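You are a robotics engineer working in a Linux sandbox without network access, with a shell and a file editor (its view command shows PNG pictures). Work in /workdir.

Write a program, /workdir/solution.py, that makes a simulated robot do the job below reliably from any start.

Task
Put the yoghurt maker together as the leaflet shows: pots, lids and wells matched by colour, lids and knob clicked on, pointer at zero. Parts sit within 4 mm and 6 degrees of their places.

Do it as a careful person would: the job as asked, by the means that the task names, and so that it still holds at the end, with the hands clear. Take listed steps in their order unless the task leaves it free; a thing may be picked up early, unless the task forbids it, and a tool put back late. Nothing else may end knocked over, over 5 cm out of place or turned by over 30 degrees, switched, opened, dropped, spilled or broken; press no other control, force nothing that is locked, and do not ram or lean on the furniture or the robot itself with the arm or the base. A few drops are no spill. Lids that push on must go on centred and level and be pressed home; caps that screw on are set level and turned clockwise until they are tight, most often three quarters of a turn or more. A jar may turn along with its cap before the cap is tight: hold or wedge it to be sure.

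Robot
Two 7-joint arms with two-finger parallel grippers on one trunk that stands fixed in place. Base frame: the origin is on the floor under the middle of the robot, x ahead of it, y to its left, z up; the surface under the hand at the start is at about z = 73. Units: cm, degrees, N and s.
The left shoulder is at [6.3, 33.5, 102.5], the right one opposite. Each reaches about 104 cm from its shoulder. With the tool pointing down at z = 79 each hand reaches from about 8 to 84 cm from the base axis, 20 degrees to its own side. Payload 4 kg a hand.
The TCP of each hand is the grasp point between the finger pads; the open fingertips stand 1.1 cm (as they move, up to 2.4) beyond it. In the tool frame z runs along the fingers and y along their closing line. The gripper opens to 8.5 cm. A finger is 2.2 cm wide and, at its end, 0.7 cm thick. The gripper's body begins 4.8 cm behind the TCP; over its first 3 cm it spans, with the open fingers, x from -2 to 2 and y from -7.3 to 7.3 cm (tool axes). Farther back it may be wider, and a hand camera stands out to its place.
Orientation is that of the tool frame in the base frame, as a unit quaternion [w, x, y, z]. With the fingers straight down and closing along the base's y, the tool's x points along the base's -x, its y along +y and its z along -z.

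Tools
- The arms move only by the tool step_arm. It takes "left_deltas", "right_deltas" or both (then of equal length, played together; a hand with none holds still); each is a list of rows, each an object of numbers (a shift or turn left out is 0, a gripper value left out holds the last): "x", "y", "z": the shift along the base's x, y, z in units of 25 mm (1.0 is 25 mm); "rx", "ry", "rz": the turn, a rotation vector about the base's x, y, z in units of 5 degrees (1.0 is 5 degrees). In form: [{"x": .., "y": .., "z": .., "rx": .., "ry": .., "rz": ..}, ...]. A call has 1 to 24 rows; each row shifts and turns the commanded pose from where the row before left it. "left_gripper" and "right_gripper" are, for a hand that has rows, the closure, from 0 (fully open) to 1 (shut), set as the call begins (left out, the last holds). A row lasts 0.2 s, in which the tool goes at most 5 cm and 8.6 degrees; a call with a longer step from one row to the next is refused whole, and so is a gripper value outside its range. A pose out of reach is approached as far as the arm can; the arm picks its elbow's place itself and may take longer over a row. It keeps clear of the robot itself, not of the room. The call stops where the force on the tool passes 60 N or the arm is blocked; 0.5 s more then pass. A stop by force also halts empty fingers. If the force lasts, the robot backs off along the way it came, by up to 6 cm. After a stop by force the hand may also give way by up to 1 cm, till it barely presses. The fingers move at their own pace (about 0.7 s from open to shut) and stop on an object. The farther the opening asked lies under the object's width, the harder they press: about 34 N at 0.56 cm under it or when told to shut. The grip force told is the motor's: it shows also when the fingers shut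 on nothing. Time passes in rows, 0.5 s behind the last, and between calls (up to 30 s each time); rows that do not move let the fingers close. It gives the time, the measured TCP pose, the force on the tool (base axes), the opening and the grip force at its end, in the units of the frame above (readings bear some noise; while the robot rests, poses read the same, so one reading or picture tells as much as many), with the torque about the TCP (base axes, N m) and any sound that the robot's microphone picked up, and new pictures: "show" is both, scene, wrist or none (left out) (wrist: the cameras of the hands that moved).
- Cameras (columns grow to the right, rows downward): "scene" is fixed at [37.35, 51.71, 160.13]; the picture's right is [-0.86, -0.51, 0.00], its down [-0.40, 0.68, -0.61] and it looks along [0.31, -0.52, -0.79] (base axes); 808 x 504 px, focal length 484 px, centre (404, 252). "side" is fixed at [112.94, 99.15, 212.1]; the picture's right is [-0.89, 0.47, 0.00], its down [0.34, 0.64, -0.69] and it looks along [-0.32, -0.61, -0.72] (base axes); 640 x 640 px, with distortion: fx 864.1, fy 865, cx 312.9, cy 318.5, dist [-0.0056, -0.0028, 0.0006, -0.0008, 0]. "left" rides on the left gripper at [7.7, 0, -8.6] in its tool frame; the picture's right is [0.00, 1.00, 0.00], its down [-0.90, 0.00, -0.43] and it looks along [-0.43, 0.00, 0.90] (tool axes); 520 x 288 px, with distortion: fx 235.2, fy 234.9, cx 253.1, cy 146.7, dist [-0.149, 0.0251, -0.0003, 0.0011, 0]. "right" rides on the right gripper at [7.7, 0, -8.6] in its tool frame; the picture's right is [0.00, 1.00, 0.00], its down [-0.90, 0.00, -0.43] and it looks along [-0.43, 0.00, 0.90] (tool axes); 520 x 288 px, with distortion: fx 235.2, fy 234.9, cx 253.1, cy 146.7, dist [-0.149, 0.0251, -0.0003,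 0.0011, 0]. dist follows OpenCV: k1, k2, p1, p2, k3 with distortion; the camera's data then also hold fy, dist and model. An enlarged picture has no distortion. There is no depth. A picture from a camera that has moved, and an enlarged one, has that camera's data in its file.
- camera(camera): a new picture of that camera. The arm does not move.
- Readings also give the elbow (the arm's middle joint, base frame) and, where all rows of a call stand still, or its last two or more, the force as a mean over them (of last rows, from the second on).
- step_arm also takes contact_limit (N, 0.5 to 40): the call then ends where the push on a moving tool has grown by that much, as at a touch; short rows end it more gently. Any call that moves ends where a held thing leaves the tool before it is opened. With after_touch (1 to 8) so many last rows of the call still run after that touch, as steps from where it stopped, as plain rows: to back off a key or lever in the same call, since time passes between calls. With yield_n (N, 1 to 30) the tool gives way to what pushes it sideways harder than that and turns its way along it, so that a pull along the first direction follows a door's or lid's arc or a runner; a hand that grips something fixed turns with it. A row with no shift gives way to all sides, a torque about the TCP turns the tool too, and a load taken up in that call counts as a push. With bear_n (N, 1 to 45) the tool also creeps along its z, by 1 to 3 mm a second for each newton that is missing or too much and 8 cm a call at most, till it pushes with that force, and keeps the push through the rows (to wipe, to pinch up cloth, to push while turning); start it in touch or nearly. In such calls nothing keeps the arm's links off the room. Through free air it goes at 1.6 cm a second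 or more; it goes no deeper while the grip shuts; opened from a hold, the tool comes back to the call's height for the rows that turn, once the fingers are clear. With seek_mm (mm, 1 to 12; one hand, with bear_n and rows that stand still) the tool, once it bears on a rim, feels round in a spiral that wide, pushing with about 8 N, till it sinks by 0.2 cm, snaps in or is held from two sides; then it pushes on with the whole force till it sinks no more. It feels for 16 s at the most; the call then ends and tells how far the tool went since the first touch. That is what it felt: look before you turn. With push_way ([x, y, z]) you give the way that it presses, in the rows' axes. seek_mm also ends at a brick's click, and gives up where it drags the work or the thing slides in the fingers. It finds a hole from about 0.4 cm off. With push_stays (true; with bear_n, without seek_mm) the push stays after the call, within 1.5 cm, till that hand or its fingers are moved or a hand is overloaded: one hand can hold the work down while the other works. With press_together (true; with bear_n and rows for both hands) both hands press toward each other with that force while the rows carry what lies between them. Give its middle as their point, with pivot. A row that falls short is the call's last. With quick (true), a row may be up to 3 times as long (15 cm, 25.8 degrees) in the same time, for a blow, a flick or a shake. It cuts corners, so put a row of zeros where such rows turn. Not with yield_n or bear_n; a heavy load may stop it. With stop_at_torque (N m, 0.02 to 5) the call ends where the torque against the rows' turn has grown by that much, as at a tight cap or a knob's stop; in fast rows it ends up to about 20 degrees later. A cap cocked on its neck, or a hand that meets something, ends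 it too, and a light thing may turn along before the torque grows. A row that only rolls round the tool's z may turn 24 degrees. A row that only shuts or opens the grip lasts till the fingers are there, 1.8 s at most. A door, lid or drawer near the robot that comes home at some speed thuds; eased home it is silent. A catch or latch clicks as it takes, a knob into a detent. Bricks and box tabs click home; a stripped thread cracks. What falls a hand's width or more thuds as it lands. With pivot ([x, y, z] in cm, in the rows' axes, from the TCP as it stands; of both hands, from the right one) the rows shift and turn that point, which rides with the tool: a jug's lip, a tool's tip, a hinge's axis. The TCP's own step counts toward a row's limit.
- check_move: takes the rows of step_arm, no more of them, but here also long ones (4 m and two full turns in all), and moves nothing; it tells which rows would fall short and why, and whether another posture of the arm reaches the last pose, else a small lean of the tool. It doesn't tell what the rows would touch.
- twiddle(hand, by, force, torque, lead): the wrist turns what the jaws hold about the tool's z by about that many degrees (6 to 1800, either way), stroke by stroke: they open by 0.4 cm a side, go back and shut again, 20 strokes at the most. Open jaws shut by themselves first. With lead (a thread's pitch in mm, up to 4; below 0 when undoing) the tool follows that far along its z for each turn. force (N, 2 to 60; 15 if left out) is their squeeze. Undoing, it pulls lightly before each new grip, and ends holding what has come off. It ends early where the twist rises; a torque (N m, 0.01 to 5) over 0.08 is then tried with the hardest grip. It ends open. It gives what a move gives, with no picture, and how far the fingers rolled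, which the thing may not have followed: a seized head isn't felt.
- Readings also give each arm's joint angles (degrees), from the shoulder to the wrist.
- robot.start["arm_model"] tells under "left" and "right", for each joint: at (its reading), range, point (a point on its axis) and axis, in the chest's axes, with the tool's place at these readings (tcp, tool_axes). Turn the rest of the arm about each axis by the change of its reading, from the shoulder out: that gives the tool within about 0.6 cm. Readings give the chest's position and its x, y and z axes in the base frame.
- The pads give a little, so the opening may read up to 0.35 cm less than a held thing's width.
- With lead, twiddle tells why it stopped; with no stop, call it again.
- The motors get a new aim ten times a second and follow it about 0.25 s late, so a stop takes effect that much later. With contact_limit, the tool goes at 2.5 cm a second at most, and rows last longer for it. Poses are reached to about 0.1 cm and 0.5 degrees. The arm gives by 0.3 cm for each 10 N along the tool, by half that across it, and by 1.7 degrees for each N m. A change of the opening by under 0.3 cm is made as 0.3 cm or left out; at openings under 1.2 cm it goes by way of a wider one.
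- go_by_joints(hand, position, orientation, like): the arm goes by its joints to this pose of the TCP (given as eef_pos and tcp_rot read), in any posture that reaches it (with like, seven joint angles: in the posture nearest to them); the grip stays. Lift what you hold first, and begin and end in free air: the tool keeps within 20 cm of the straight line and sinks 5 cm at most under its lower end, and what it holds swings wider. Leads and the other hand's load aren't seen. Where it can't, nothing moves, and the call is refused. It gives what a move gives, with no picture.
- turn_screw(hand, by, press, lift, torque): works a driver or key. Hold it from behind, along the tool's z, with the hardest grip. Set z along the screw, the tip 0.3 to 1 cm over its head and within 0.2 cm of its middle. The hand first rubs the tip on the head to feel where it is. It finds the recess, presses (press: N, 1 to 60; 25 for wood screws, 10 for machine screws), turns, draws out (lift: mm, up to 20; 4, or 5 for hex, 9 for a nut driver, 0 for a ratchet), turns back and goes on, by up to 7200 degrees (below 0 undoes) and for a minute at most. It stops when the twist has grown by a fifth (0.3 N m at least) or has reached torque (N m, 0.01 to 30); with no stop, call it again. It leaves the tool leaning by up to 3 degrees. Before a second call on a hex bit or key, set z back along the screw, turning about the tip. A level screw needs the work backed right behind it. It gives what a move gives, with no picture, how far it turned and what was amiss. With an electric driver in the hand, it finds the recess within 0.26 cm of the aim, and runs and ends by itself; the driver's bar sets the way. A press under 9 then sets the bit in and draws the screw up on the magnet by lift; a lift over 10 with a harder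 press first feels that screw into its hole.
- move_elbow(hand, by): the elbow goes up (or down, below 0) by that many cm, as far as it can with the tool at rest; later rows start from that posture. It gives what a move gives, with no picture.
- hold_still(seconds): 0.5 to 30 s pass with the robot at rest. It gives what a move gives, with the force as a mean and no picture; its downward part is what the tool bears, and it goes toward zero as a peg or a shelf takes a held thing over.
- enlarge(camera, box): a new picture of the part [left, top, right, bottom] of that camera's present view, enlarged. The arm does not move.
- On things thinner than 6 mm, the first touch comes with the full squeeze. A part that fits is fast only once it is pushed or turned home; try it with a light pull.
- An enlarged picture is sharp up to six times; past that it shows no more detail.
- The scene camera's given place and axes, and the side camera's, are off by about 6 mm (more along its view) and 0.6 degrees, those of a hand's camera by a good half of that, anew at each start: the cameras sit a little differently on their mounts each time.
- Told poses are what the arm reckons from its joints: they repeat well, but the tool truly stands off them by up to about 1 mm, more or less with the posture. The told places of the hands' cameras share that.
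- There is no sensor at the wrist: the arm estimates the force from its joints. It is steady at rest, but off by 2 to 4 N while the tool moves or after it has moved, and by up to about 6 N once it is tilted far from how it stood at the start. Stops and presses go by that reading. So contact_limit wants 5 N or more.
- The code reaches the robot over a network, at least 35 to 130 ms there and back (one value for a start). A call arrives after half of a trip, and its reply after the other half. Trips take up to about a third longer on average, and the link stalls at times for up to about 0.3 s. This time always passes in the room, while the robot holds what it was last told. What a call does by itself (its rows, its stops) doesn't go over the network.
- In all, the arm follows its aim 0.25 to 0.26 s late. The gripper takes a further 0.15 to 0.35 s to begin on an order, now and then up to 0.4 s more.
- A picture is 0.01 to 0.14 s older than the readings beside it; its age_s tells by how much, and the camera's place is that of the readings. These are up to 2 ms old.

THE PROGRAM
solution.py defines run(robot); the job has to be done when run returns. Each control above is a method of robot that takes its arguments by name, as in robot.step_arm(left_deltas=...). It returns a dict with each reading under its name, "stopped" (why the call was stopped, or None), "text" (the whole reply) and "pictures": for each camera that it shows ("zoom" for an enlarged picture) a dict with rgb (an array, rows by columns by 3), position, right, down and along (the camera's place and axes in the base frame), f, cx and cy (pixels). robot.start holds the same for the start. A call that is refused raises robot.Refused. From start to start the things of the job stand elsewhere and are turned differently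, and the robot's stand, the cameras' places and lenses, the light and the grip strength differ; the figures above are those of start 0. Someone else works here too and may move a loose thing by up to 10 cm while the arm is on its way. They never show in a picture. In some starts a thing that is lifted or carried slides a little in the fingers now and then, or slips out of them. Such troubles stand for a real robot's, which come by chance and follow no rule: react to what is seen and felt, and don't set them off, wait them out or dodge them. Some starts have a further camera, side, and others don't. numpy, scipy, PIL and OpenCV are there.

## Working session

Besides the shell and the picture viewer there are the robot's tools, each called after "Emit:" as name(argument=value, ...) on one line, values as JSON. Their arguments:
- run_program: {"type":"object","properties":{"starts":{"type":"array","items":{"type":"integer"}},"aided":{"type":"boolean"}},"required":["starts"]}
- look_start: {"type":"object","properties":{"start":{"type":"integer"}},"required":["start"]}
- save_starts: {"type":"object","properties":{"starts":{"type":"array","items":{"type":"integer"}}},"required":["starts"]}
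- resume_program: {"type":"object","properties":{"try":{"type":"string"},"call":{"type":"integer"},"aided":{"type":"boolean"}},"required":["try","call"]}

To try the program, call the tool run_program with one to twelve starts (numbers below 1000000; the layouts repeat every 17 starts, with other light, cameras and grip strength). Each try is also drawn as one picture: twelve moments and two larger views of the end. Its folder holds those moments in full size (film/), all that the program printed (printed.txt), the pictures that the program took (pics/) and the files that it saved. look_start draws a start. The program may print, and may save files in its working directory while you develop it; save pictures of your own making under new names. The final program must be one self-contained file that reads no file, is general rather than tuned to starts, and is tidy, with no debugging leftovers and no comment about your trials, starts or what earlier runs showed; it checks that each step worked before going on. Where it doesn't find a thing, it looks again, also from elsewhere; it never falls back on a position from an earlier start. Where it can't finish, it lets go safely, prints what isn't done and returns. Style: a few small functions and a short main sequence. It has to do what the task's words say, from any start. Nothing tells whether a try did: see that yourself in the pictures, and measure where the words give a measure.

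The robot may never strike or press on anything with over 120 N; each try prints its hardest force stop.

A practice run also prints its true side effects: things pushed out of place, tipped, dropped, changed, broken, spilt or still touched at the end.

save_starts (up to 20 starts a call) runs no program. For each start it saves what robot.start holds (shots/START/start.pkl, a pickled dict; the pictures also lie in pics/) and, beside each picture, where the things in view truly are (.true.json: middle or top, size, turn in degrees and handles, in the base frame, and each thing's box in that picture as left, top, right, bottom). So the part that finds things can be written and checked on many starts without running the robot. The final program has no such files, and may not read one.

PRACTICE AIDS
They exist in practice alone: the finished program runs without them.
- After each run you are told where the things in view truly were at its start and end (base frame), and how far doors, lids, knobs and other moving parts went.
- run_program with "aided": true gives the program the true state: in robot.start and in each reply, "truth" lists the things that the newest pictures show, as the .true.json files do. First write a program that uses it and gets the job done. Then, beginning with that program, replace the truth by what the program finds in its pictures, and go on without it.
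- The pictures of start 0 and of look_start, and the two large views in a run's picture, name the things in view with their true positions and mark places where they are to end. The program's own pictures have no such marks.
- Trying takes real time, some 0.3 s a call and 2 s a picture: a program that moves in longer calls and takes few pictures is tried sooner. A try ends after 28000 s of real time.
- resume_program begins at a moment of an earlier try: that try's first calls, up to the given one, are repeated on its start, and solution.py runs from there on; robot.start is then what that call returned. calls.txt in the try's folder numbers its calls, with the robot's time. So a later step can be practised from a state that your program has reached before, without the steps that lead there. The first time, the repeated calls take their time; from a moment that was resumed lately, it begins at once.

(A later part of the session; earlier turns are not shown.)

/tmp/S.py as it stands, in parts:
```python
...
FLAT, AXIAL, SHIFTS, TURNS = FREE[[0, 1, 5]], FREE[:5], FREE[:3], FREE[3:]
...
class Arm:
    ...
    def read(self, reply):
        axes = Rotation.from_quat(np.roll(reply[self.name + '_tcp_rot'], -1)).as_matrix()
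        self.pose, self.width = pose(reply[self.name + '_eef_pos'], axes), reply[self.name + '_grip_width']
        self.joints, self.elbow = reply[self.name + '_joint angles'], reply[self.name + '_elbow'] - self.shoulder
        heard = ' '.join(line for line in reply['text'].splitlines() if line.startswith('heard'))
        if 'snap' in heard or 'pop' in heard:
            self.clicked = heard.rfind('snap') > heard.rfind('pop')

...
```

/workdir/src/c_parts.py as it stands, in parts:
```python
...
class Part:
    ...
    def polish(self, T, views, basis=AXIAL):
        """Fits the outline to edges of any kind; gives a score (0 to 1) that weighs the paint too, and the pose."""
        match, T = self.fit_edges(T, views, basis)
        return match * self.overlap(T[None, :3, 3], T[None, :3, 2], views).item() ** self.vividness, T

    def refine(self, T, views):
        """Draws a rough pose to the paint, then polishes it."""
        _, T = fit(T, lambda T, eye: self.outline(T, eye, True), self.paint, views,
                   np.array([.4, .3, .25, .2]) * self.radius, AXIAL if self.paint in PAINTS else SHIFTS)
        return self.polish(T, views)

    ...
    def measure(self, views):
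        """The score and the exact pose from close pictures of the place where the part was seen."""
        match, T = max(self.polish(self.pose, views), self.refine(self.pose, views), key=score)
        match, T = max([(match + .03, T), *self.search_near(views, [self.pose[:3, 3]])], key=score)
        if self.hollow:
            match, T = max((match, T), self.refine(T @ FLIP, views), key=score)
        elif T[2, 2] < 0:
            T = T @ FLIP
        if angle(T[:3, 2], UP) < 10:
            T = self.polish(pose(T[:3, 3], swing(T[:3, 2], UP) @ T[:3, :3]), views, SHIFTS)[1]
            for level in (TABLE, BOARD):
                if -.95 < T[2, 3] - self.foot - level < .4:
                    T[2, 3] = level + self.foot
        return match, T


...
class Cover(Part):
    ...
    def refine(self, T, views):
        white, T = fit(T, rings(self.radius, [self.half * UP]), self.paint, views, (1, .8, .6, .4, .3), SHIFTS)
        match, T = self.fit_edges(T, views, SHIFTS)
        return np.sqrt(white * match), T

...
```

```bash
cd /workdir; cat src/f_steps.py; cat dev/build.sh; cat dev/insptest.py
```

```text
# ---------------------------------------------------------------- the steps

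def scan(bench, arm):
    """Pictures of this arm's side of the table; after setbacks they are taken from elsewhere."""
    bench.use(arm)
    arm.rise()
    arm.grip(8.5)
    views, side, shift = [], np.sign(arm.shoulder[1]), bench.random.uniform(0, min(3 * bench.doubt, 6), 3)
    for x, y, lean in ((46, 40, 0), (61, 40, 25), (61, 22, 25), (61, 4, 25), (46, 4, 10), (46, 22, 0)):
        arm.travel(pose(shift * [1, -side, 0] + (x, side * y, 104), frame(heading(0) * lean, 5 * side * shift[2])), 3)
        views.append(arm.look())
    return views


def learn_maker(bench):
    """Finds the maker and tunes both hand cameras on its wells; gives the pictures of the table."""
    table, found = [], []
    for arm in bench.arms:
        views = scan(bench, arm)
        table += views
        maker, close = find_maker(table), []
        centre = maker[:3, 3]
        out, reach = bearing(centre - arm.shoulder), np.linalg.norm((centre - arm.shoulder)[:2])
        for aside, roll, distance in ((-20, -45, 22), (0, -85, 11), (0, 85, 11), (20, 45, 22)):
            axes = frame(heading(out) * np.interp(reach, [40, 85], [0, 40]) + heading(out + 90) * aside, out + roll)
            arm.travel(pose(centre - distance * axes[:, 2], axes), 3)
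            close.append(arm.look(centre, 10))
        found.append(calibrate(arm, maker, views + close))
    bench.maker = pose(np.mean(found, 0)[:3, 3]) @ spin(bearing(np.mean(found, 0)[:3, 0]))
    return table


def recheck_maker(bench):
    """Notes where the maker stands if it has been shifted; gives the pictures of the table."""
    views = [view for arm in sorted(bench.arms, key=lambda arm: arm is not bench.busy) for view in scan(bench, arm)]
    with contextlib.suppress(Setback):
        maker = find_maker(views)
        if np.linalg.norm((maker - bench.maker) @ [*SHAFT, 1]) > .3:
            bench.maker = maker
    return views


def survey(bench):
    """Looks over the whole table and finds the maker and all parts that aren't seated yet."""
    views = learn_maker(bench) if bench.maker is None else recheck_maker(bench)
    x, y, _ = np.moveaxis(local(bench.maker, GRID), -1, 0)
    region, options = (x > EDGE - 2) & (np.abs(y) < -WALL) & ((x < LEAFLET[0] + 3) | (y < 0) | (y > 30)), []
    for part in bench.parts:
        if part.done or part.clicked:
            part.pose = bench.seats(part)[0]
            continue
        for match, T in [*part.search(views, region), (.3, part.pose)]:
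            if match > .2 and T is not None:
                misses = sum(np.linalg.norm(T[:3, 3] - spot) < 2 for spot in part.misses)
                options.append(((match + .15 * isinstance(part, Lid)) / 2 ** misses, part, T))
        part.pose = None
    for _, part, T in sorted(options, key=score, reverse=True):
        if part.pose is None and not any(part.clashes(T, other) for other in bench.parts):
            part.pose = T


def inspect(bench, part):
    """Looks closely at the part from two sides and renews its pose."""
    if part.pose is None:
        raise Setback('it is not in sight')
    arm, tools = bench.plan_looks(part)
    bench.use(arm)
    views = []
    for tool in sorted(tools, key=arm.miss):
        arm.travel(tool, 2)
        if arm.width < 8:
            arm.grip(8.5)
        views.append(arm.look(part.pose[:3, 3], 16 if isinstance(part, Cover) else 1.5 * part.radius + 2.5))
    match, T = part.measure(views)
    if match < .3:
        part.lose('it is not where it was')
    part.pose, home = T, bench.seats(part)[0]
    if isinstance(part, Cover) and np.linalg.norm((T - home)[:3, 3]) < .9:
        part.pose = pose(T[:3, 3], home[:3, :3])  # down around the tray it has no room to turn or lean


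def pick(bench, arm, part, tool):
    """Takes a last look from just above the part and grips it."""
    bench.use(arm)
    arm.travel(tool, .4)
    arm.grip(part.opening)
    hover = raised(tool, 3.3 + part.half)
    if arm.lower(hover):
        raise Setback('something is in the way')
    arm.settle(hover, .2)
    view = arm.look(part.pose[:3, 3], part.radius + 3)
    match, T = part.fit_edges(part.pose, [view], basis_in(part.pose, np.eye(3)[:2]))
    if match < .3 - .1 * bench.doubt or np.linalg.norm((T - part.pose)[:3, 3]) > .7:
        part.lose('it has moved')
    if arm.lower(tool) and arm.miss(tool) > .5:
        raise Setback('the fingers met something')
    arm.settle(tool, .15)
    arm.grip(0)
    if abs(arm.width - 2 * part.radius + .05) > .35:
        arm.grip(part.opening)
        part.lose('the grip missed it')
    held = np.linalg.inv(arm.pose) @ part.pose
    axis = held[:3, 2]
    arm.held = pose(held[:3, 3] * [1, 0, 1], swing(axis, axis * [1, 0, 1]) @ held[:3, :3])
    arm.part, arm.clicked = part, part.clicked


def let_go(arm):
    part = arm.part
    part.pose = arm.pose @ arm.held
    arm.grip(part.opening)
    arm.rise()
    part.clicked = arm.clicked and part.snaps


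def click_on(arm):
    """Presses the held part home, if it is one that clicks, and lets go."""
    for force in (25, 28):
        if arm.part.snaps and not arm.clicked:
            arm.press(force)
    let_go(arm)


def seat(bench, arm):
    """Lowers the held part into its seat and feels for the seat where it catches."""
    part, tool = arm.part, bench.plan_place(arm, bench.seats(arm.part))
    arm.travel(tool, .3)
    if not arm.lower(raised(tool, 3)):
        arm.settle(raised(tool, 3))
        if not arm.lower(raised(tool, -1.5)):
            if part.under:
                part.under.done = False
            raise Setback('there is nothing under it')
    for options in ({}, {'seek_mm': 6}, {'seek_mm': 6}):
        if part.slack < (arm.pose - tool)[2, 3] < 2.6 and not arm.clicked:
            arm.press(10, **options)
    if (arm.pose - tool)[2, 3] > part.slack + .3 and not arm.clicked:
        raise Setback('it does not go into its seat')
    click_on(arm)


def set_aside(bench, arm):
    """Sets the held part down on a free spot, upright if the grip allows."""
    rests, costs = bench.rests(arm.part)
    tool = bench.plan_place(arm, rests @ np.linalg.inv(square_up(arm.held, np.eye(3)[1])) @ arm.held, costs)
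    arm.travel(tool, .3)
    arm.lower(raised(tool, -1))
    if (arm.pose - tool)[2, 3] > 1:
        raise Setback('the spot is not free')
    let_go(arm)


def touch(bench, part, spot, depth):
    """Lowers the shut fingertips on the spot, or this far past it; gives the arm and how far it went past."""
    arm, tool = bench.plan_touch(part, spot)
    bench.use(arm)
    arm.travel(tool, .15)
    arm.grip(0)
    arm.lower(raised(tool, -depth), stride=.2)
    return arm, (tool - arm.pose)[2, 3]


def drag(bench, part):
    """Drags the part with the fingertips toward the side with the most room."""
    way, centre = bench.plan_drag(part), part.pose[:3, 3]
    rise = centre[2] - part.lowest(centre, part.pose[:3, 2])
    arm, _ = touch(bench, part, centre - .5 * part.radius * way + rise * UP, 1 + rise)
    arm.press(6, [{'x': .1 * float(way[0]), 'y': .1 * float(way[1])}] * 18, yield_n=10)
    arm.rise()


def transfer(bench, part):
    """Takes the part to its seat or to a spot that gives a better grip; one that stays hemmed in is dragged clear."""
    try:
        arm, tool, direct = bench.plan_grip(part, bench.seats(part)[0])
    except Setback:
        if bench.doubt > 1:
            drag(bench, part)
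        raise
    pick(bench, arm, part, tool)
    (seat if direct else set_aside)(bench, arm)


def dial(bench, knob, twist):
    """Turns the knob on its shaft toward zero."""
    goal = knob.pose @ spin(np.clip(-twist, -45, 45))
    arm, tool, _ = bench.plan_grip(knob, goal)
    pick(bench, arm, knob, tool)
    arm.move(goal @ np.linalg.inv(arm.held))
    click_on(arm)


def press_home(bench, part):
    """Presses a part that lies on its seat home with the shut fingertips; tells whether it clicked."""
    arm, past = touch(bench, part, apply(part.pose, part.half * UP), 1)
    arm.clicked = False
    if abs(past) > .8:
        raise Setback('the fingertips did not meet it')
    for force in (30, 40, 40):
        if not arm.clicked:
            arm.press(force)
    arm.rise()
    part.clicked = arm.clicked
    return part.clicked


def recover(bench):
    """Frees the hands: sets down what they hold, if need be right where they are."""
    for arm in bench.arms:
        for _ in range(3):
            with contextlib.suppress(Setback):
                if arm.part:
                    set_aside(bench, arm)
        with contextlib.suppress(Setback, arm.robot.Refused):
            if arm.part:
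                arm.lower(raised(arm.pose, TABLE - arm.pose[2, 3]))
                let_go(arm)
            arm.rise()
            arm.unwind()


def advance(bench, part):
    """Looks at the part and takes it a step nearer to its seat; it is done once a look shows it seated."""
    inspect(bench, part)
    placed, twist = bench.misfit(part)
    if placed and abs(twist) < 4 and part.clicked == part.snaps:
        part.pose, part.done, bench.doubt = bench.seats(part)[0], True, 0
    elif placed and abs(twist) >= 4 and part.snaps:
        dial(bench, part, twist)
    elif part.clicked:
        raise Setback('it is not seen where it clicked')
    elif not (placed and part.snaps and press_home(bench, part)):
        transfer(bench, part)


def run(robot):
    bench, rounds, lost = Bench(robot), collections.Counter(), True
    while (part := next((part for part in bench.parts if not part.done), None)) and rounds[part] < 12:
        rounds[part] += 1
        try:
            if lost or part.pose is None:
                survey(bench)
            lost = False
            advance(bench, part)
        except (Setback, robot.Refused) as reason:
            print(f'{part.name}: {reason}; looking again')
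            lost, bench.doubt = True, bench.doubt + 1
            recover(bench)
    for arm in bench.arms:
        with contextlib.suppress(Setback, robot.Refused):
            arm.travel(arm.home, 3)
    missing = [part.name for part in bench.parts if not part.done]
    print('Not done: ' + ', '.join(missing) if missing else 'The yoghurt maker is put together.')
#!/bin/sh
# build.sh [final | drop P]
cd /workdir
if [ "$1" = final ]; then cat src/[a-y]_*.py > solution.py; else cat src/[a-z]_*.py > solution.py; fi
if [ "$1" = drop ]; then sed -i "s/^_DROP = 0/_DROP = $2/" solution.py; fi
if [ "$1" = stop ]; then sed -i "s/^_STOP = None/_STOP = '$2'/" solution.py; fi
python -c "import ast;ast.parse(open('solution.py').read())" && wc -l solution.py
# all saved inspections of a run: measure again and compare with the truth
from rv import *
from multiprocessing import Pool
import os
def go(run):
    arms,V=load(run); out=[]
    for ev in events(V,'inspect'):
        name=ev[0].d['tag'][1]
        if len(ev)<2 or name=='cover' or not ev[-1].d['truth']: continue
        p=PARTS[name]; p.pose=ev[0].d['poses'][name]; m,T=p.measure(ev); t=truth_near(ev[-1],p,T[:3,3])
        if t is None: continue
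        out.append((run,ev[0].d['call'],name,m,*(T[:3,3]-t['centre']),angle(T[:3,2],UP),t['tilt'],wrap(bearing(T[:3,0])-t['yaw']-180),np.linalg.norm((T-ev[0].d['maker']@p.seat)[:3,3])<2))
    return out
if __name__=='__main__':
    runs=[os.path.basename(d) for a in sys.argv[2:] for d in sorted(glob.glob(f'/workdir/runs/{a}*'))]
    R=sum(Pool(2).map(go,runs,1),[]); pickle.dump(R,open(sys.argv[1],'wb'))
    for kind in ('pot','lid','knob'):
      for seated in (False,True):
        r=[x for x in R if x[2].endswith(kind) and x[-1]==seated]; A=np.array([x[3:10] for x in r]); e=np.hypot(A[:,1],A[:,2])
        print(kind,'seated' if seated else 'loose',len(r),'xy med %.3f p95 %.3f'%tuple(np.percentile(e,[50,95])),'max',np.sort(e)[-3:].round(2),'z',np.sort(np.abs(A[:,3]))[-3:].round(2),'tilt',np.sort(np.abs(A[:,4]-A[:,5]))[-3:].round(0),'score',np.sort(A[:,0])[:3].round(2),('yaw',np.sort(np.abs(A[A[:,5]<5,6]))[-3:].round(1)) if kind=='knob' else '')
```

```bash
cd /workdir; python - <<'E'
p='src/c_parts.py'; s=open(p).read()
old="""        match, T = max(self.polish(self.pose, views), self.refine(self.pose, views), key=score)
"""
new="""        polished = [self.polish(self.pose, views, basis) for basis in (SHIFTS, AXIAL)]
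        match, T = max(*polished, self.refine(self.pose, views), key=score)
"""
assert old in s
open(p,'w').write(s.replace(old,new))
E
export OMP_NUM_THREADS=1; cd dev; time python insptest.py /tmp/new.pkl 033; time python insptest.py /tmp/new32.pkl 032; ls /workdir/runs | tail -30
```

```text
pot loose 100 xy med 0.114 p95 0.212 max [0.22 0.25 0.26] z [0.07 0.09 0.13] tilt [2. 2. 2.] score [0.42 0.47 0.48] 
pot seated 68 xy med 0.108 p95 0.168 max [0.18 0.18 0.23] z [0.1  0.11 0.12] tilt [0. 1. 1.] score [0.53 0.56 0.56] 
lid loose 88 xy med 0.090 p95 0.178 max [0.19 0.2  0.23] z [0.   0.02 0.1 ] tilt [0. 0. 1.] score [0.33 0.46 0.47] 
lid seated 67 xy med 0.095 p95 0.188 max [0.2  0.21 0.26] z [0.19 0.2  0.24] tilt [0. 0. 0.] score [0.44 0.45 0.46] 
knob loose 21 xy med 0.089 p95 0.185 max [0.18 0.18 0.2 ] z [0.03 0.04 0.13] tilt [1. 1. 1.] score [0.37 0.45 0.46] ('yaw', array([0.5, 0.6, 0.6]))
knob seated 10 xy med 0.098 p95 0.167 max [0.14 0.16 0.17] z [0.12 0.16 0.18] tilt [0. 0. 0.] score [0.56 0.59 0.61] ('yaw', array([0.3, 0.4, 0.5]))
026_start50
027_start50
028_start50
029_start39
030_start45
031_start49
032_start63
032_start64
032_start65
032_start66
032_start67
032_start68
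032_start69
032_start70
032_start71
032_start72
032_start73
032_start76
033_start1
033_start10
033_start12
033_start13
033_start14
033_start15
033_start16
033_start3
033_start5
033_start6
033_start7
033_start9
real	1m12.451s
user	2m13.750s
sys	0m5.422s
Traceback (most recent call last):
  File "/workdir/dev/insptest.py", line 19, in <module>
    r=[x for x in R if x[2].endswith(kind) and x[-1]==seated]; A=np.array([x[3:10] for x in r]); e=np.hypot(A[:,1],A[:,2])
                                                                                                            ~^^^^^
IndexError: too many indices for array: array is 1-dimensional, but 2 were indexed

real	0m4.066s
user	0m6.701s
sys	0m0.470s
```

```bash
cd /workdir; ls runs | sed 's/_start.*//' | sort | uniq -c | tr '\n' ';'; export OMP_NUM_THREADS=1; dev/build.sh; timeout 500 python dev/mock.py 1 3 2>&1 | tail -20
```

```text
      1 002;      1 003;      1 004;      1 005;      1 006;      1 007;      1 008;      8 009;      8 010;      1 011;      1 012;      1 013;      1 014;      5 015;      1 016;      1 017;      1 018;      2 019;      1 020;      9 021;      9 022;      1 023;      8 024;     12 025;      1 026;      1 027;      1 028;      1 029;      1 030;      1 031;     12 032;     12 033;1246 solution.py
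red lid: it is not where it was; looking again
knob: the fingertips did not meet it; looking again
knob: the fingertips did not meet it; looking again
knob: the fingertips did not meet it; looking again
knob: the fingertips did not meet it; looking again
knob: the fingertips did not meet it; looking again
knob: the fingertips did not meet it; looking again
knob: the fingertips did not meet it; looking again
knob: the fingertips did not meet it; looking again
knob: the fingertips did not meet it; looking again
any')
                                        ^^^^^^^^^^^^^^^^^^^^^^^^^^^^^^
RuntimeError: too many

{'dial': 0, 'press_home': 10, 'set_aside': 0}
== 2
green pot: it has moved; looking again
blue lid: it is not where it was; looking again
The yoghurt maker is put together.
{'dial': 2, 'press_home': 0, 'set_aside': 0}
```

```bash
cd /workdir; export OMP_NUM_THREADS=1; timeout 550 python dev/plantest.py 2>&1 | tail -30; cat src/z_debug.py
```

```text
0: yellow pot r 0/0 c5/2 ASIDE[52.0, -62.0, 76.0] ax[0.9, 0.5, 0.0]; yellow pot r 40/50 c6/7 ASIDE[70.0, -58.0, 76.0] ax[0.0, 0.0, 1.0]; 11s
3: 12s
1: 8s
4: knob r 12/30 c3/5 ASIDE[51.0, -20.0, 75.0] ax[0.0, -0.0, 1.0]; 9s
2: 8s
5: green pot r 25/40 c3/5; red pot r 30/30 c3/4; 7s
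6: 8s
9: 9s
10: red pot r 30/30 c2/7; 6s
7: knob l 0/0 c5/3 ASIDE[46.0, -14.0, 76.0] ax[-0.9, -0.5, 0.0]; knob l 40/50 c9/8 ASIDE[46.0, -14.0, 75.0] ax[0.0, 0.0, 1.0]; 11s
11: yellow pot r 0/0 c2/4 ASIDE[41.0, -52.0, 76.0] ax[0.9, 0.5, 0.0]; yellow pot r 50/40 c6/6; 11s
8: green pot r 10/10 c5/16 ASIDE[44.0, -48.0, 76.0] ax[0.9, 0.5, 0.0]; green pot r 50/40 c6/5; purple pot r 10/10 c3/4 ASIDE[46.0, -18.0, 77.0] ax[-0.5, 0.9, 0.0]; purple pot r 50/40 c6/5 ASIDE[80.0, -16.0, 76.0] ax[-0.0, -0.0, 1.0]; knob r 40/50 c14/8 ASIDE[46.0, -20.0, 75.0] ax[0.0, 0.0, 1.0]; 15s
12: 9s
15: red pot r 10/10 c2/3 ASIDE[61.0, -18.0, 77.0] ax[0.0, 1.0, 0.0]; red pot r 40/50 c10/4 ASIDE[55.0, -38.0, 76.0] ax[-0.0, -0.0, 1.0]; 13s
13: green pot r 10/30 c7/4; knob r 40/50 c15/8 ASIDE[46.0, -20.0, 75.0] ax[0.0, -0.0, 1.0]; 13s
16: 9s
14: knob l 0/0 c6/3 ASIDE[49.0, 34.0, 76.0] ax[-0.0, -1.0, 0.0]; knob l 40/50 c6/12 ASIDE[49.0, 28.0, 75.0] ax[0.0, -0.0, 1.0]; 10s


# ======================= dev logging =======================
import pickle as _pk, time as _time, traceback as _tb
_L = dict(views=[], events=[], truth=[], out=[], tag='start', clock=0, ncall=0, T={})
_NAMES = {'pot': 'yoghurt pot', 'lid': 'pot lid', 'knob': 'timer knob', 'cover': 'clear cover'}
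_print = print
_DROP = 0
_STOP = None
_RNG = np.random.default_rng()
def _say(*a):
    _L['out'].append(f"[{_L['ncall']:3d} {_L['clock']:5.0f}] " + ' '.join(str(x) for x in a))
def print(*a):
    _say('PRINT', *a); (_DROP and 'again' in a[0]) or _print(*a); _L['n'] = _L.get('n', 0) + 1
    if _DROP and 'bench' in _L:
        b = _L['bench']; p = next((p for p in b.parts if not p.done), None)
        if p and b.doubt >= 4:
            _say('GIVEUP', p.name, [t for t in _L['truth'] if t['name'] == _NAMES[type(p).__name__.lower()]][:0]); raise RuntimeError('gave up')
    elif _L['n'] > (4 if _STOP else 9): raise RuntimeError('too many')
def _r(v, n=2): return np.round(np.asarray(v, float), n).tolist()
def _err(part, T):
    c = T[:3, 3] - (4.4 * T[:3, 2] if isinstance(part, Cover) else 0)
    ts = [t for t in _L['truth'] if t['name'] == _NAMES[type(part).__name__.lower()]]
    if not ts: return f'at {_r(c,1)} tilt {angle(T[:3,2],UP):.0f}'
    t = min(ts, key=lambda t: np.linalg.norm(c - t['centre']))
    s = f"at {_r(c,1)} err {_r(c - t['centre'])} tilt {angle(T[:3,2],UP):.1f}/{t['tilt']}"
    if isinstance(part, Knob): s += f" yawerr {wrap(bearing(T[:3,0]) - t['yaw'] - 180):.1f}"
    if isinstance(part, Cover): s += f" yawerr {wrap(2 * (bearing(T[:3,1]) - t['yaw'])) / 2:.1f}"
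    return s
class _Robot:
    def __init__(s, robot): s._r, s.start, s.Refused = robot, robot.start, robot.Refused
    def __getattr__(s, name):
        f = getattr(s._r, name)
        def call(**k):
            _L['ncall'] += 1
            if name == 'step_arm' and _DROP and _L['tag'][0] == 'seat' and _L.get('drop') is not None and 'contact_limit' not in k and 'bear_n' not in k:
                h = 'left' if 'left_deltas' in k else 'right'; rows = k[h + '_deltas']
                if _L['drop'] < len(rows):
                    n = _L['drop']; _L['drop'] = None
                    if n: f(**{h + '_deltas': rows[:n]})
                    r = f(**{h + "_deltas": rows[n:n + 2], h + "_gripper": .1}); _say('DROP', _L['tag'][1], r[h + '_eef_pos'], r['text'].count('thud'))
                    k = {h + '_deltas': [{}], h + '_gripper': 1.0}
                else: _L['drop'] -= len(rows)
            r = f(**k); _L['clock'] = r.get('clock', _L['clock'])
            if r.get('pictures') and 'truth' in r: _L['truth'] = r['truth']
            if name in ('move_elbow', 'go_by_joints'): _L.setdefault('moves', []).append(f"{_L['ncall']} {name} {k['hand']} {r[k['hand'] + '_joint angles']}")
            if name == 'step_arm':
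                h = 'left' if 'left_deltas' in k else 'right'
                heard = [l for l in r['text'].splitlines() if l.startswith('heard') or 'since the first touch' in l]
                _L.setdefault('moves', []).append(f"{_L['ncall']} {_L['clock']:.0f} {_L['tag']} {h} {r[h + '_eef_pos']} J {r[h + '_joint angles']} n {len(k[h + '_deltas'])}")
                if r['stopped'] or heard or 'bear_n' in k:
                    _say('     ', h, {a: b for a, b in k.items() if a in ('bear_n', 'contact_limit', 'seek_mm')}, r[h + '_eef_pos'], 'w', r[h + '_grip_width'], 'F', _r(r[h + '_contact_force'], 0), heard, (r['stopped'] or '').split(': ')[-1][:40])
            return r
        return call
_look = Arm.look
def _look2(self, target=None, size=0):
    v = _look(self, target, size)
    _L['views'].append(dict(v.picture, tag=_L['tag'], hand=self.name, P=self.pose[:3, 3], R=self.pose[:3, :3], w=self.width, truth=_L['truth'], mount=self.mount, white=self.white, target=target, call=_L['ncall'], held=self.held if self.part else None,
                            poses={p.name: p.pose for p in _L['bench'].parts}, maker=_L['bench'].maker))
    return v
Arm.look = _look2
_binit = Bench.__init__
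def _binit2(self, robot):
    _binit(self, robot); _L['bench'] = self
Bench.__init__ = _binit2
def _wrapm(cls, name):
    f = getattr(cls, name)
    def g(self, *a):
        r = f(self, *a); _L['best'] = max(_L.get('best', 0), r[0]); return r
    setattr(cls, name, g)
_wrapm(Part, 'refine'); _wrapm(Cover, 'refine')
def _wrapf(cls):
    f = cls.fit_edges
    def g(self, T, *a):
        r = f(self, T, *a)
        if _L['tag'][0] == 'pick': _L['best'] = r[0]; _L['shift'] = _r((r[1] - T)[:2, 3])
        return r
    cls.fit_edges = g
_wrapf(Part); _wrapf(Pot)
def _wrap(name, after):
    f = globals()[name]
    def g(*a):
        part = next((x for x in a if isinstance(x, Part)), None) or next((x.part for x in a if isinstance(x, Arm)), None)
        old = _L['tag']; _L['tag'] = (name, part.name if part else None); _L['best'] = 0; t = _time.process_time()
        arm = next((x for x in a if isinstance(x, Arm)), None); before = arm.held if arm else None
        if name == 'seat': _L['drop'] = int(_RNG.integers(2, 5)) if _RNG.uniform() < _DROP * (2 if part.name in ("knob", "cover") else 1) and not _L['bench'].doubt else None
        try: r = f(*a)
        except Exception as e:
            _say(name, part.name if part else '', 'RAISED', repr(e), f"best {_L['best']:.2f}"); raise
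        finally: _L['tag'] = old
        _say(name, part.name if part else '', after(part, arm, before, r), f"best {_L['best']:.2f} cpu {_time.process_time() - t:.1f}")
        return r
    globals()[name] = g
_wrap('learn_maker', lambda p, a, b, r: f"maker {_r(_L['bench'].maker[:3,3])} yaw {bearing(_L['bench'].maker[:3,0]):.2f} mounts {[_r(x.mount[:3,3]) for x in _L['bench'].arms]}")
_wrap('survey', lambda p, a, b, r: '; '.join(f"{q.name} {None if q.pose is None else (_r(q.pose[:3,3],1), round(float(angle(q.pose[:3,2],UP))))}" for q in _L['bench'].parts if not q.done) + f" maker {_r(_L['bench'].maker[:3,3])}")
_wrap('inspect', lambda p, a, b, r: _err(p, p.pose) + f" seat {_r(p.pose[:3,3] - _L['bench'].seats(p)[0][:3,3]) if np.linalg.norm(p.pose[:3,3] - _L['bench'].seats(p)[0][:3,3]) < 3 else ''}")
_wrap('pick', lambda p, a, b, r: _err(p, p.pose) + f" w {a.width} shift {_L.get('shift')}")
for _n in ('seat', 'set_aside', 'press_home', 'dial'): _wrap(_n, lambda p, a, b, r: f"{_r(p.pose[:3,3] - _L['bench'].seats(p)[0][:3,3])} clicked {p.clicked}")
_wrap('drag', lambda p, a, b, r: '')
_pg = Bench.plan_grip
def _pg2(self, part, goal):
    t = _time.process_time(); arm, tool, direct = _pg(self, part, goal); lean, yaw = lean_and_yaw(tool)
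    _say('plan', part.name, arm.name, 'direct' if direct else 'ASIDE', 'lean', _r(lean[:2], 0), 'yaw', round(float(yaw)), f'cpu {_time.process_time() - t:.1f}')
    return arm, tool, direct
Bench.plan_grip = _pg2
_adv = advance
def advance(bench, part):
    _adv(bench, part)
    if part.done and part.name == _STOP: raise RuntimeError('stop')
_run = run
def run(robot):
    if 'right' not in robot.start.get('pictures', {}):
        robot.start['pictures'] = {h: robot.camera(camera=h)['pictures'][h] for h in ('left', 'right')}
    try: _run(_Robot(robot))
    except Exception: _say(_tb.format_exc()); _print(_tb.format_exc()[-100:])
    finally:
        open('log.txt', 'w').write('\n'.join(_L['out']) + '\n')
        open('moves.txt', 'w').write('\n'.join(_L.get('moves', [])) + '\n')
        for v in _L['views']: v['rgb'] = cv2.imencode('.png', v['rgb'])[1]
        _pk.dump(_L['views'], open('views.pkl', 'wb'))
```

```bash
cd /workdir; cat dev/mock.py; ls -la log.txt dev/log.txt /tmp/mock* 2>/dev/null
```

```text
# logic-only smoke test of the built solution.py: kinematic robot, stubbed seeing, random troubles
import sys,os,pickle,numpy as np; sys.path.insert(0,'/workdir/dev'); sys.path.insert(0,'/workdir'); os.chdir('/tmp')
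import solution as S; from solution import *
from builtins import print
import plantest
class Rob:
    class Refused(Exception): pass
    def __init__(s,i,seed):
        s.start=pickle.load(open(f'/workdir/shots/{i}/start.pkl','rb')); s.r={k:v for k,v in s.start.items() if k!='pictures'}; s.r.update(stopped=None,text=''); s.rng=np.random.default_rng(seed)
        t=plantest.bench(i); s.maker=t.maker; s.true={p.name:p.pose for p in t.parts}; s.P={p.name:p for p in t.parts}; s.held=None; s.snapped=set()
    def T(s,h): return pose(s.r[h+'_eef_pos'],Rotation.from_quat(np.roll(s.r[h+'_tcp_rot'],-1)).as_matrix())
    def step_arm(s,contact_limit=None,bear_n=None,**k):
        h='left' if 'left_deltas' in k else 'right'; T=s.T(h); s.r.update(stopped=None,text='')
        near=min(s.true,key=lambda n:np.linalg.norm(s.true[n][:3,3]-T[:3,3]-1.5*T[:3,2])); p=s.P[near]
        if h+'_gripper' in k:
            w=8.5*(1-k[h+'_gripper']); s.held=None
            if w==0 and np.linalg.norm(local(T,s.true[near][:3,3]))<4: w=2*p.radius; s.held=(h,near,np.linalg.inv(T)@s.true[near])
            s.r[h+'_grip_width']=w
        assert 1<=len(k[h+'_deltas'])<=24
        for row in k[h+'_deltas']:
            d=np.array([row.get(a,0) for a in ('x','y','z','rx','ry','rz')]); assert np.linalg.norm(d[:3])<=2 and np.linalg.norm(d[3:])<=1.72
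            T=pose(T[:3,3]+2.5*d[:3],turn(5*d[3:])@T[:3,:3])
            if s.held and s.held[0]==h:
                n=s.held[1]; X=s.true[n]=T@s.held[2]; seat=s.maker@s.P[n].seat
                floor=seat[2,3] if np.linalg.norm((X-seat)[:2,3])<2 else -9
                if X[2,3]<floor and contact_limit:
                    T=raised(T,floor-X[2,3]); s.true[n]=T@s.held[2]; s.r['stopped']='touch'
                    if n=='knob' and s.rng.uniform()<.7: s.true[n]=s.true[n]@spin(s.rng.uniform(-70,70)); s.held=(h,n,np.linalg.inv(T)@s.true[n])
                    break
            elif contact_limit and s.r[h+'_grip_width']==0 and T[2,3]<s.true[near][2,3]+p.half+2.4: s.r['stopped']='touch'; break
        if bear_n and bear_n>20 and s.rng.uniform()<.5: s.r['text']='heard: a snap'
        s.r[h+'_eef_pos']=T[:3,3].tolist(); s.r[h+'_tcp_rot']=np.roll(Rotation.from_matrix(T[:3,:3]).as_quat(),1).tolist()
        s.r[h+'_joint angles']=[0,15,0,90,0,-5 if s.rng.uniform()<.3 else 75,0]
        return dict(s.r,clock=0)
    def move_elbow(s,**k): return dict(s.r)
    def go_by_joints(s,hand,position,orientation,like): s.r[hand+'_eef_pos'],s.r[hand+'_tcp_rot']=position,orientation; return dict(s.r)
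    def camera(s,camera): return dict(pictures=s.start['pictures'])
    def enlarge(s,camera,box): return dict(pictures=dict(zoom=s.start['pictures'][camera]))
for seed in range(int(sys.argv[1]),int(sys.argv[2])):
    rob=Rob(seed%17,seed); ok=lambda:.6 if rob.rng.uniform()>.04 else .1
    S.find_maker=lambda v:rob.maker; S.calibrate=lambda a,m,v:m
    for c in (Part,Pot,Cap,Knob,Cover):
        c.search=lambda p,v,r:[(np.float64(ok()),rob.true[p.name])]; c.measure=lambda p,v:(ok(),rob.true[p.name]); c.fit_edges=lambda p,T,v,b:(ok(),T)
    if hasattr(S,'_L'): S._L.update(n=0,out=[],views=[])
    print('==',seed); S.run(rob)
    if hasattr(S,'_L'): print({k:sum(f'] {k}' in l for l in S._L['out']) for k in ('dial','press_home','set_aside')})
```

```bash
cd /workdir; export OMP_NUM_THREADS=1; timeout 500 python dev/mock.py 1 2 >/dev/null 2>&1; grep -n knob /tmp/log.txt | head -12; grep -B3 -m2 'did not meet' /tmp/log.txt | cut -c1-200
```

```text
2:[105     0] survey  green pot ([66.8, -12.6, 77.9], 0); yellow pot ([61.8, -35.1, 77.9], 0); red pot ([75.3, -18.0, 76.4], 0); green lid None; yellow lid ([46.5, -14.5, 75.2], 0); red lid ([50.1, 23.9, 75.2], 0); purple pot ([70.8, -33.1, 77.9], 0); orange pot ([56.5, -23.0, 77.9], 0); blue pot ([56.5, -14.5, 77.9], 0); purple lid ([50.8, -35.6, 75.2], 0); orange lid ([66.9, 32.3, 75.2], 0); blue lid ([58.3, 24.7, 75.2], 0); knob ([43.8, 22.1, 75.4], 0); cover ([51.1, 44.9, 84.1], 0) maker [58.4, 5.5, 79.0] best 0.00 cpu 0.1
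21:[271     0] survey  green lid ([46.5, -23.0, 75.2], 0); yellow lid ([46.5, -14.5, 75.2], 0); red lid ([50.1, 23.9, 75.2], 0); purple pot ([70.8, -33.1, 77.9], 0); orange pot ([56.5, -23.0, 77.9], 0); blue pot ([56.5, -14.5, 77.9], 0); purple lid ([50.8, -35.6, 75.2], 0); orange lid ([66.9, 32.3, 75.2], 0); blue lid ([58.3, 24.7, 75.2], 0); knob ([43.8, 22.1, 75.4], 0); cover ([51.1, 44.9, 84.1], 0) maker [58.4, 5.5, 79.0] best 0.00 cpu 0.0
39:[415     0] survey  red lid ([50.1, 23.9, 75.2], 0); purple pot ([70.8, -33.1, 77.9], 0); orange pot ([56.5, -23.0, 77.9], 0); blue pot ([56.5, -14.5, 77.9], 0); purple lid ([50.8, -35.6, 75.2], 0); orange lid ([66.9, 32.3, 75.2], 0); blue lid ([58.3, 24.7, 75.2], 0); knob ([43.8, 22.1, 75.4], 0); cover ([51.1, 44.9, 84.1], 0) maker [58.4, 5.5, 79.0] best 0.00 cpu 0.0
100:[705     0] inspect knob at [43.8, 22.1, 75.4] tilt 0 seat  best 0.00 cpu 0.1
101:[705     0] plan knob left direct lean [0.0, 10.0] yaw -90 cpu 0.6
102:[714     0] pick knob at [43.8, 22.1, 75.4] tilt 0 w 3.0 shift None best 0.00 cpu 0.0
106:[727     0] seat knob [-0.0, -0.0, 0.0] clicked False best 0.00 cpu 0.0
107:[737     0] inspect knob at [46.9, -2.0, 78.1] tilt 0 seat [-0.0, -0.0, 0.0] best 0.00 cpu 0.1
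109:[743     0] press_home knob RAISED Setback('the fingertips did not meet it') best 0.00
110:[743     0] PRINT knob: the fingertips did not meet it; looking again
111:[789     0] survey  knob ([46.9, -2.0, 78.1], 0); cover ([51.1, 44.9, 84.1], 0) maker [58.4, 5.5, 79.0] best 0.00 cpu 0.0
112:[801     0] inspect knob at [46.9, -2.0, 78.1] tilt 0 seat [-0.0, -0.0, 0.0] best 0.00 cpu 0.1
[727     0] seat knob [-0.0, -0.0, 0.0] clicked False best 0.00 cpu 0.0
[737     0] inspect knob at [46.9, -2.0, 78.1] tilt 0 seat [-0.0, -0.0, 0.0] best 0.00 cpu 0.1
[743     0]       left {'contact_limit': 8} [46.900000000000006, -2.0000000000000235, 86.52790697674425] w 0.0 F [0.0, 0.0, 0.0] [] touch
[743     0] press_home knob RAISED Setback('the fingertips did not meet it') best 0.00
[743     0] PRINT knob: the fingertips did not meet it; looking again
```

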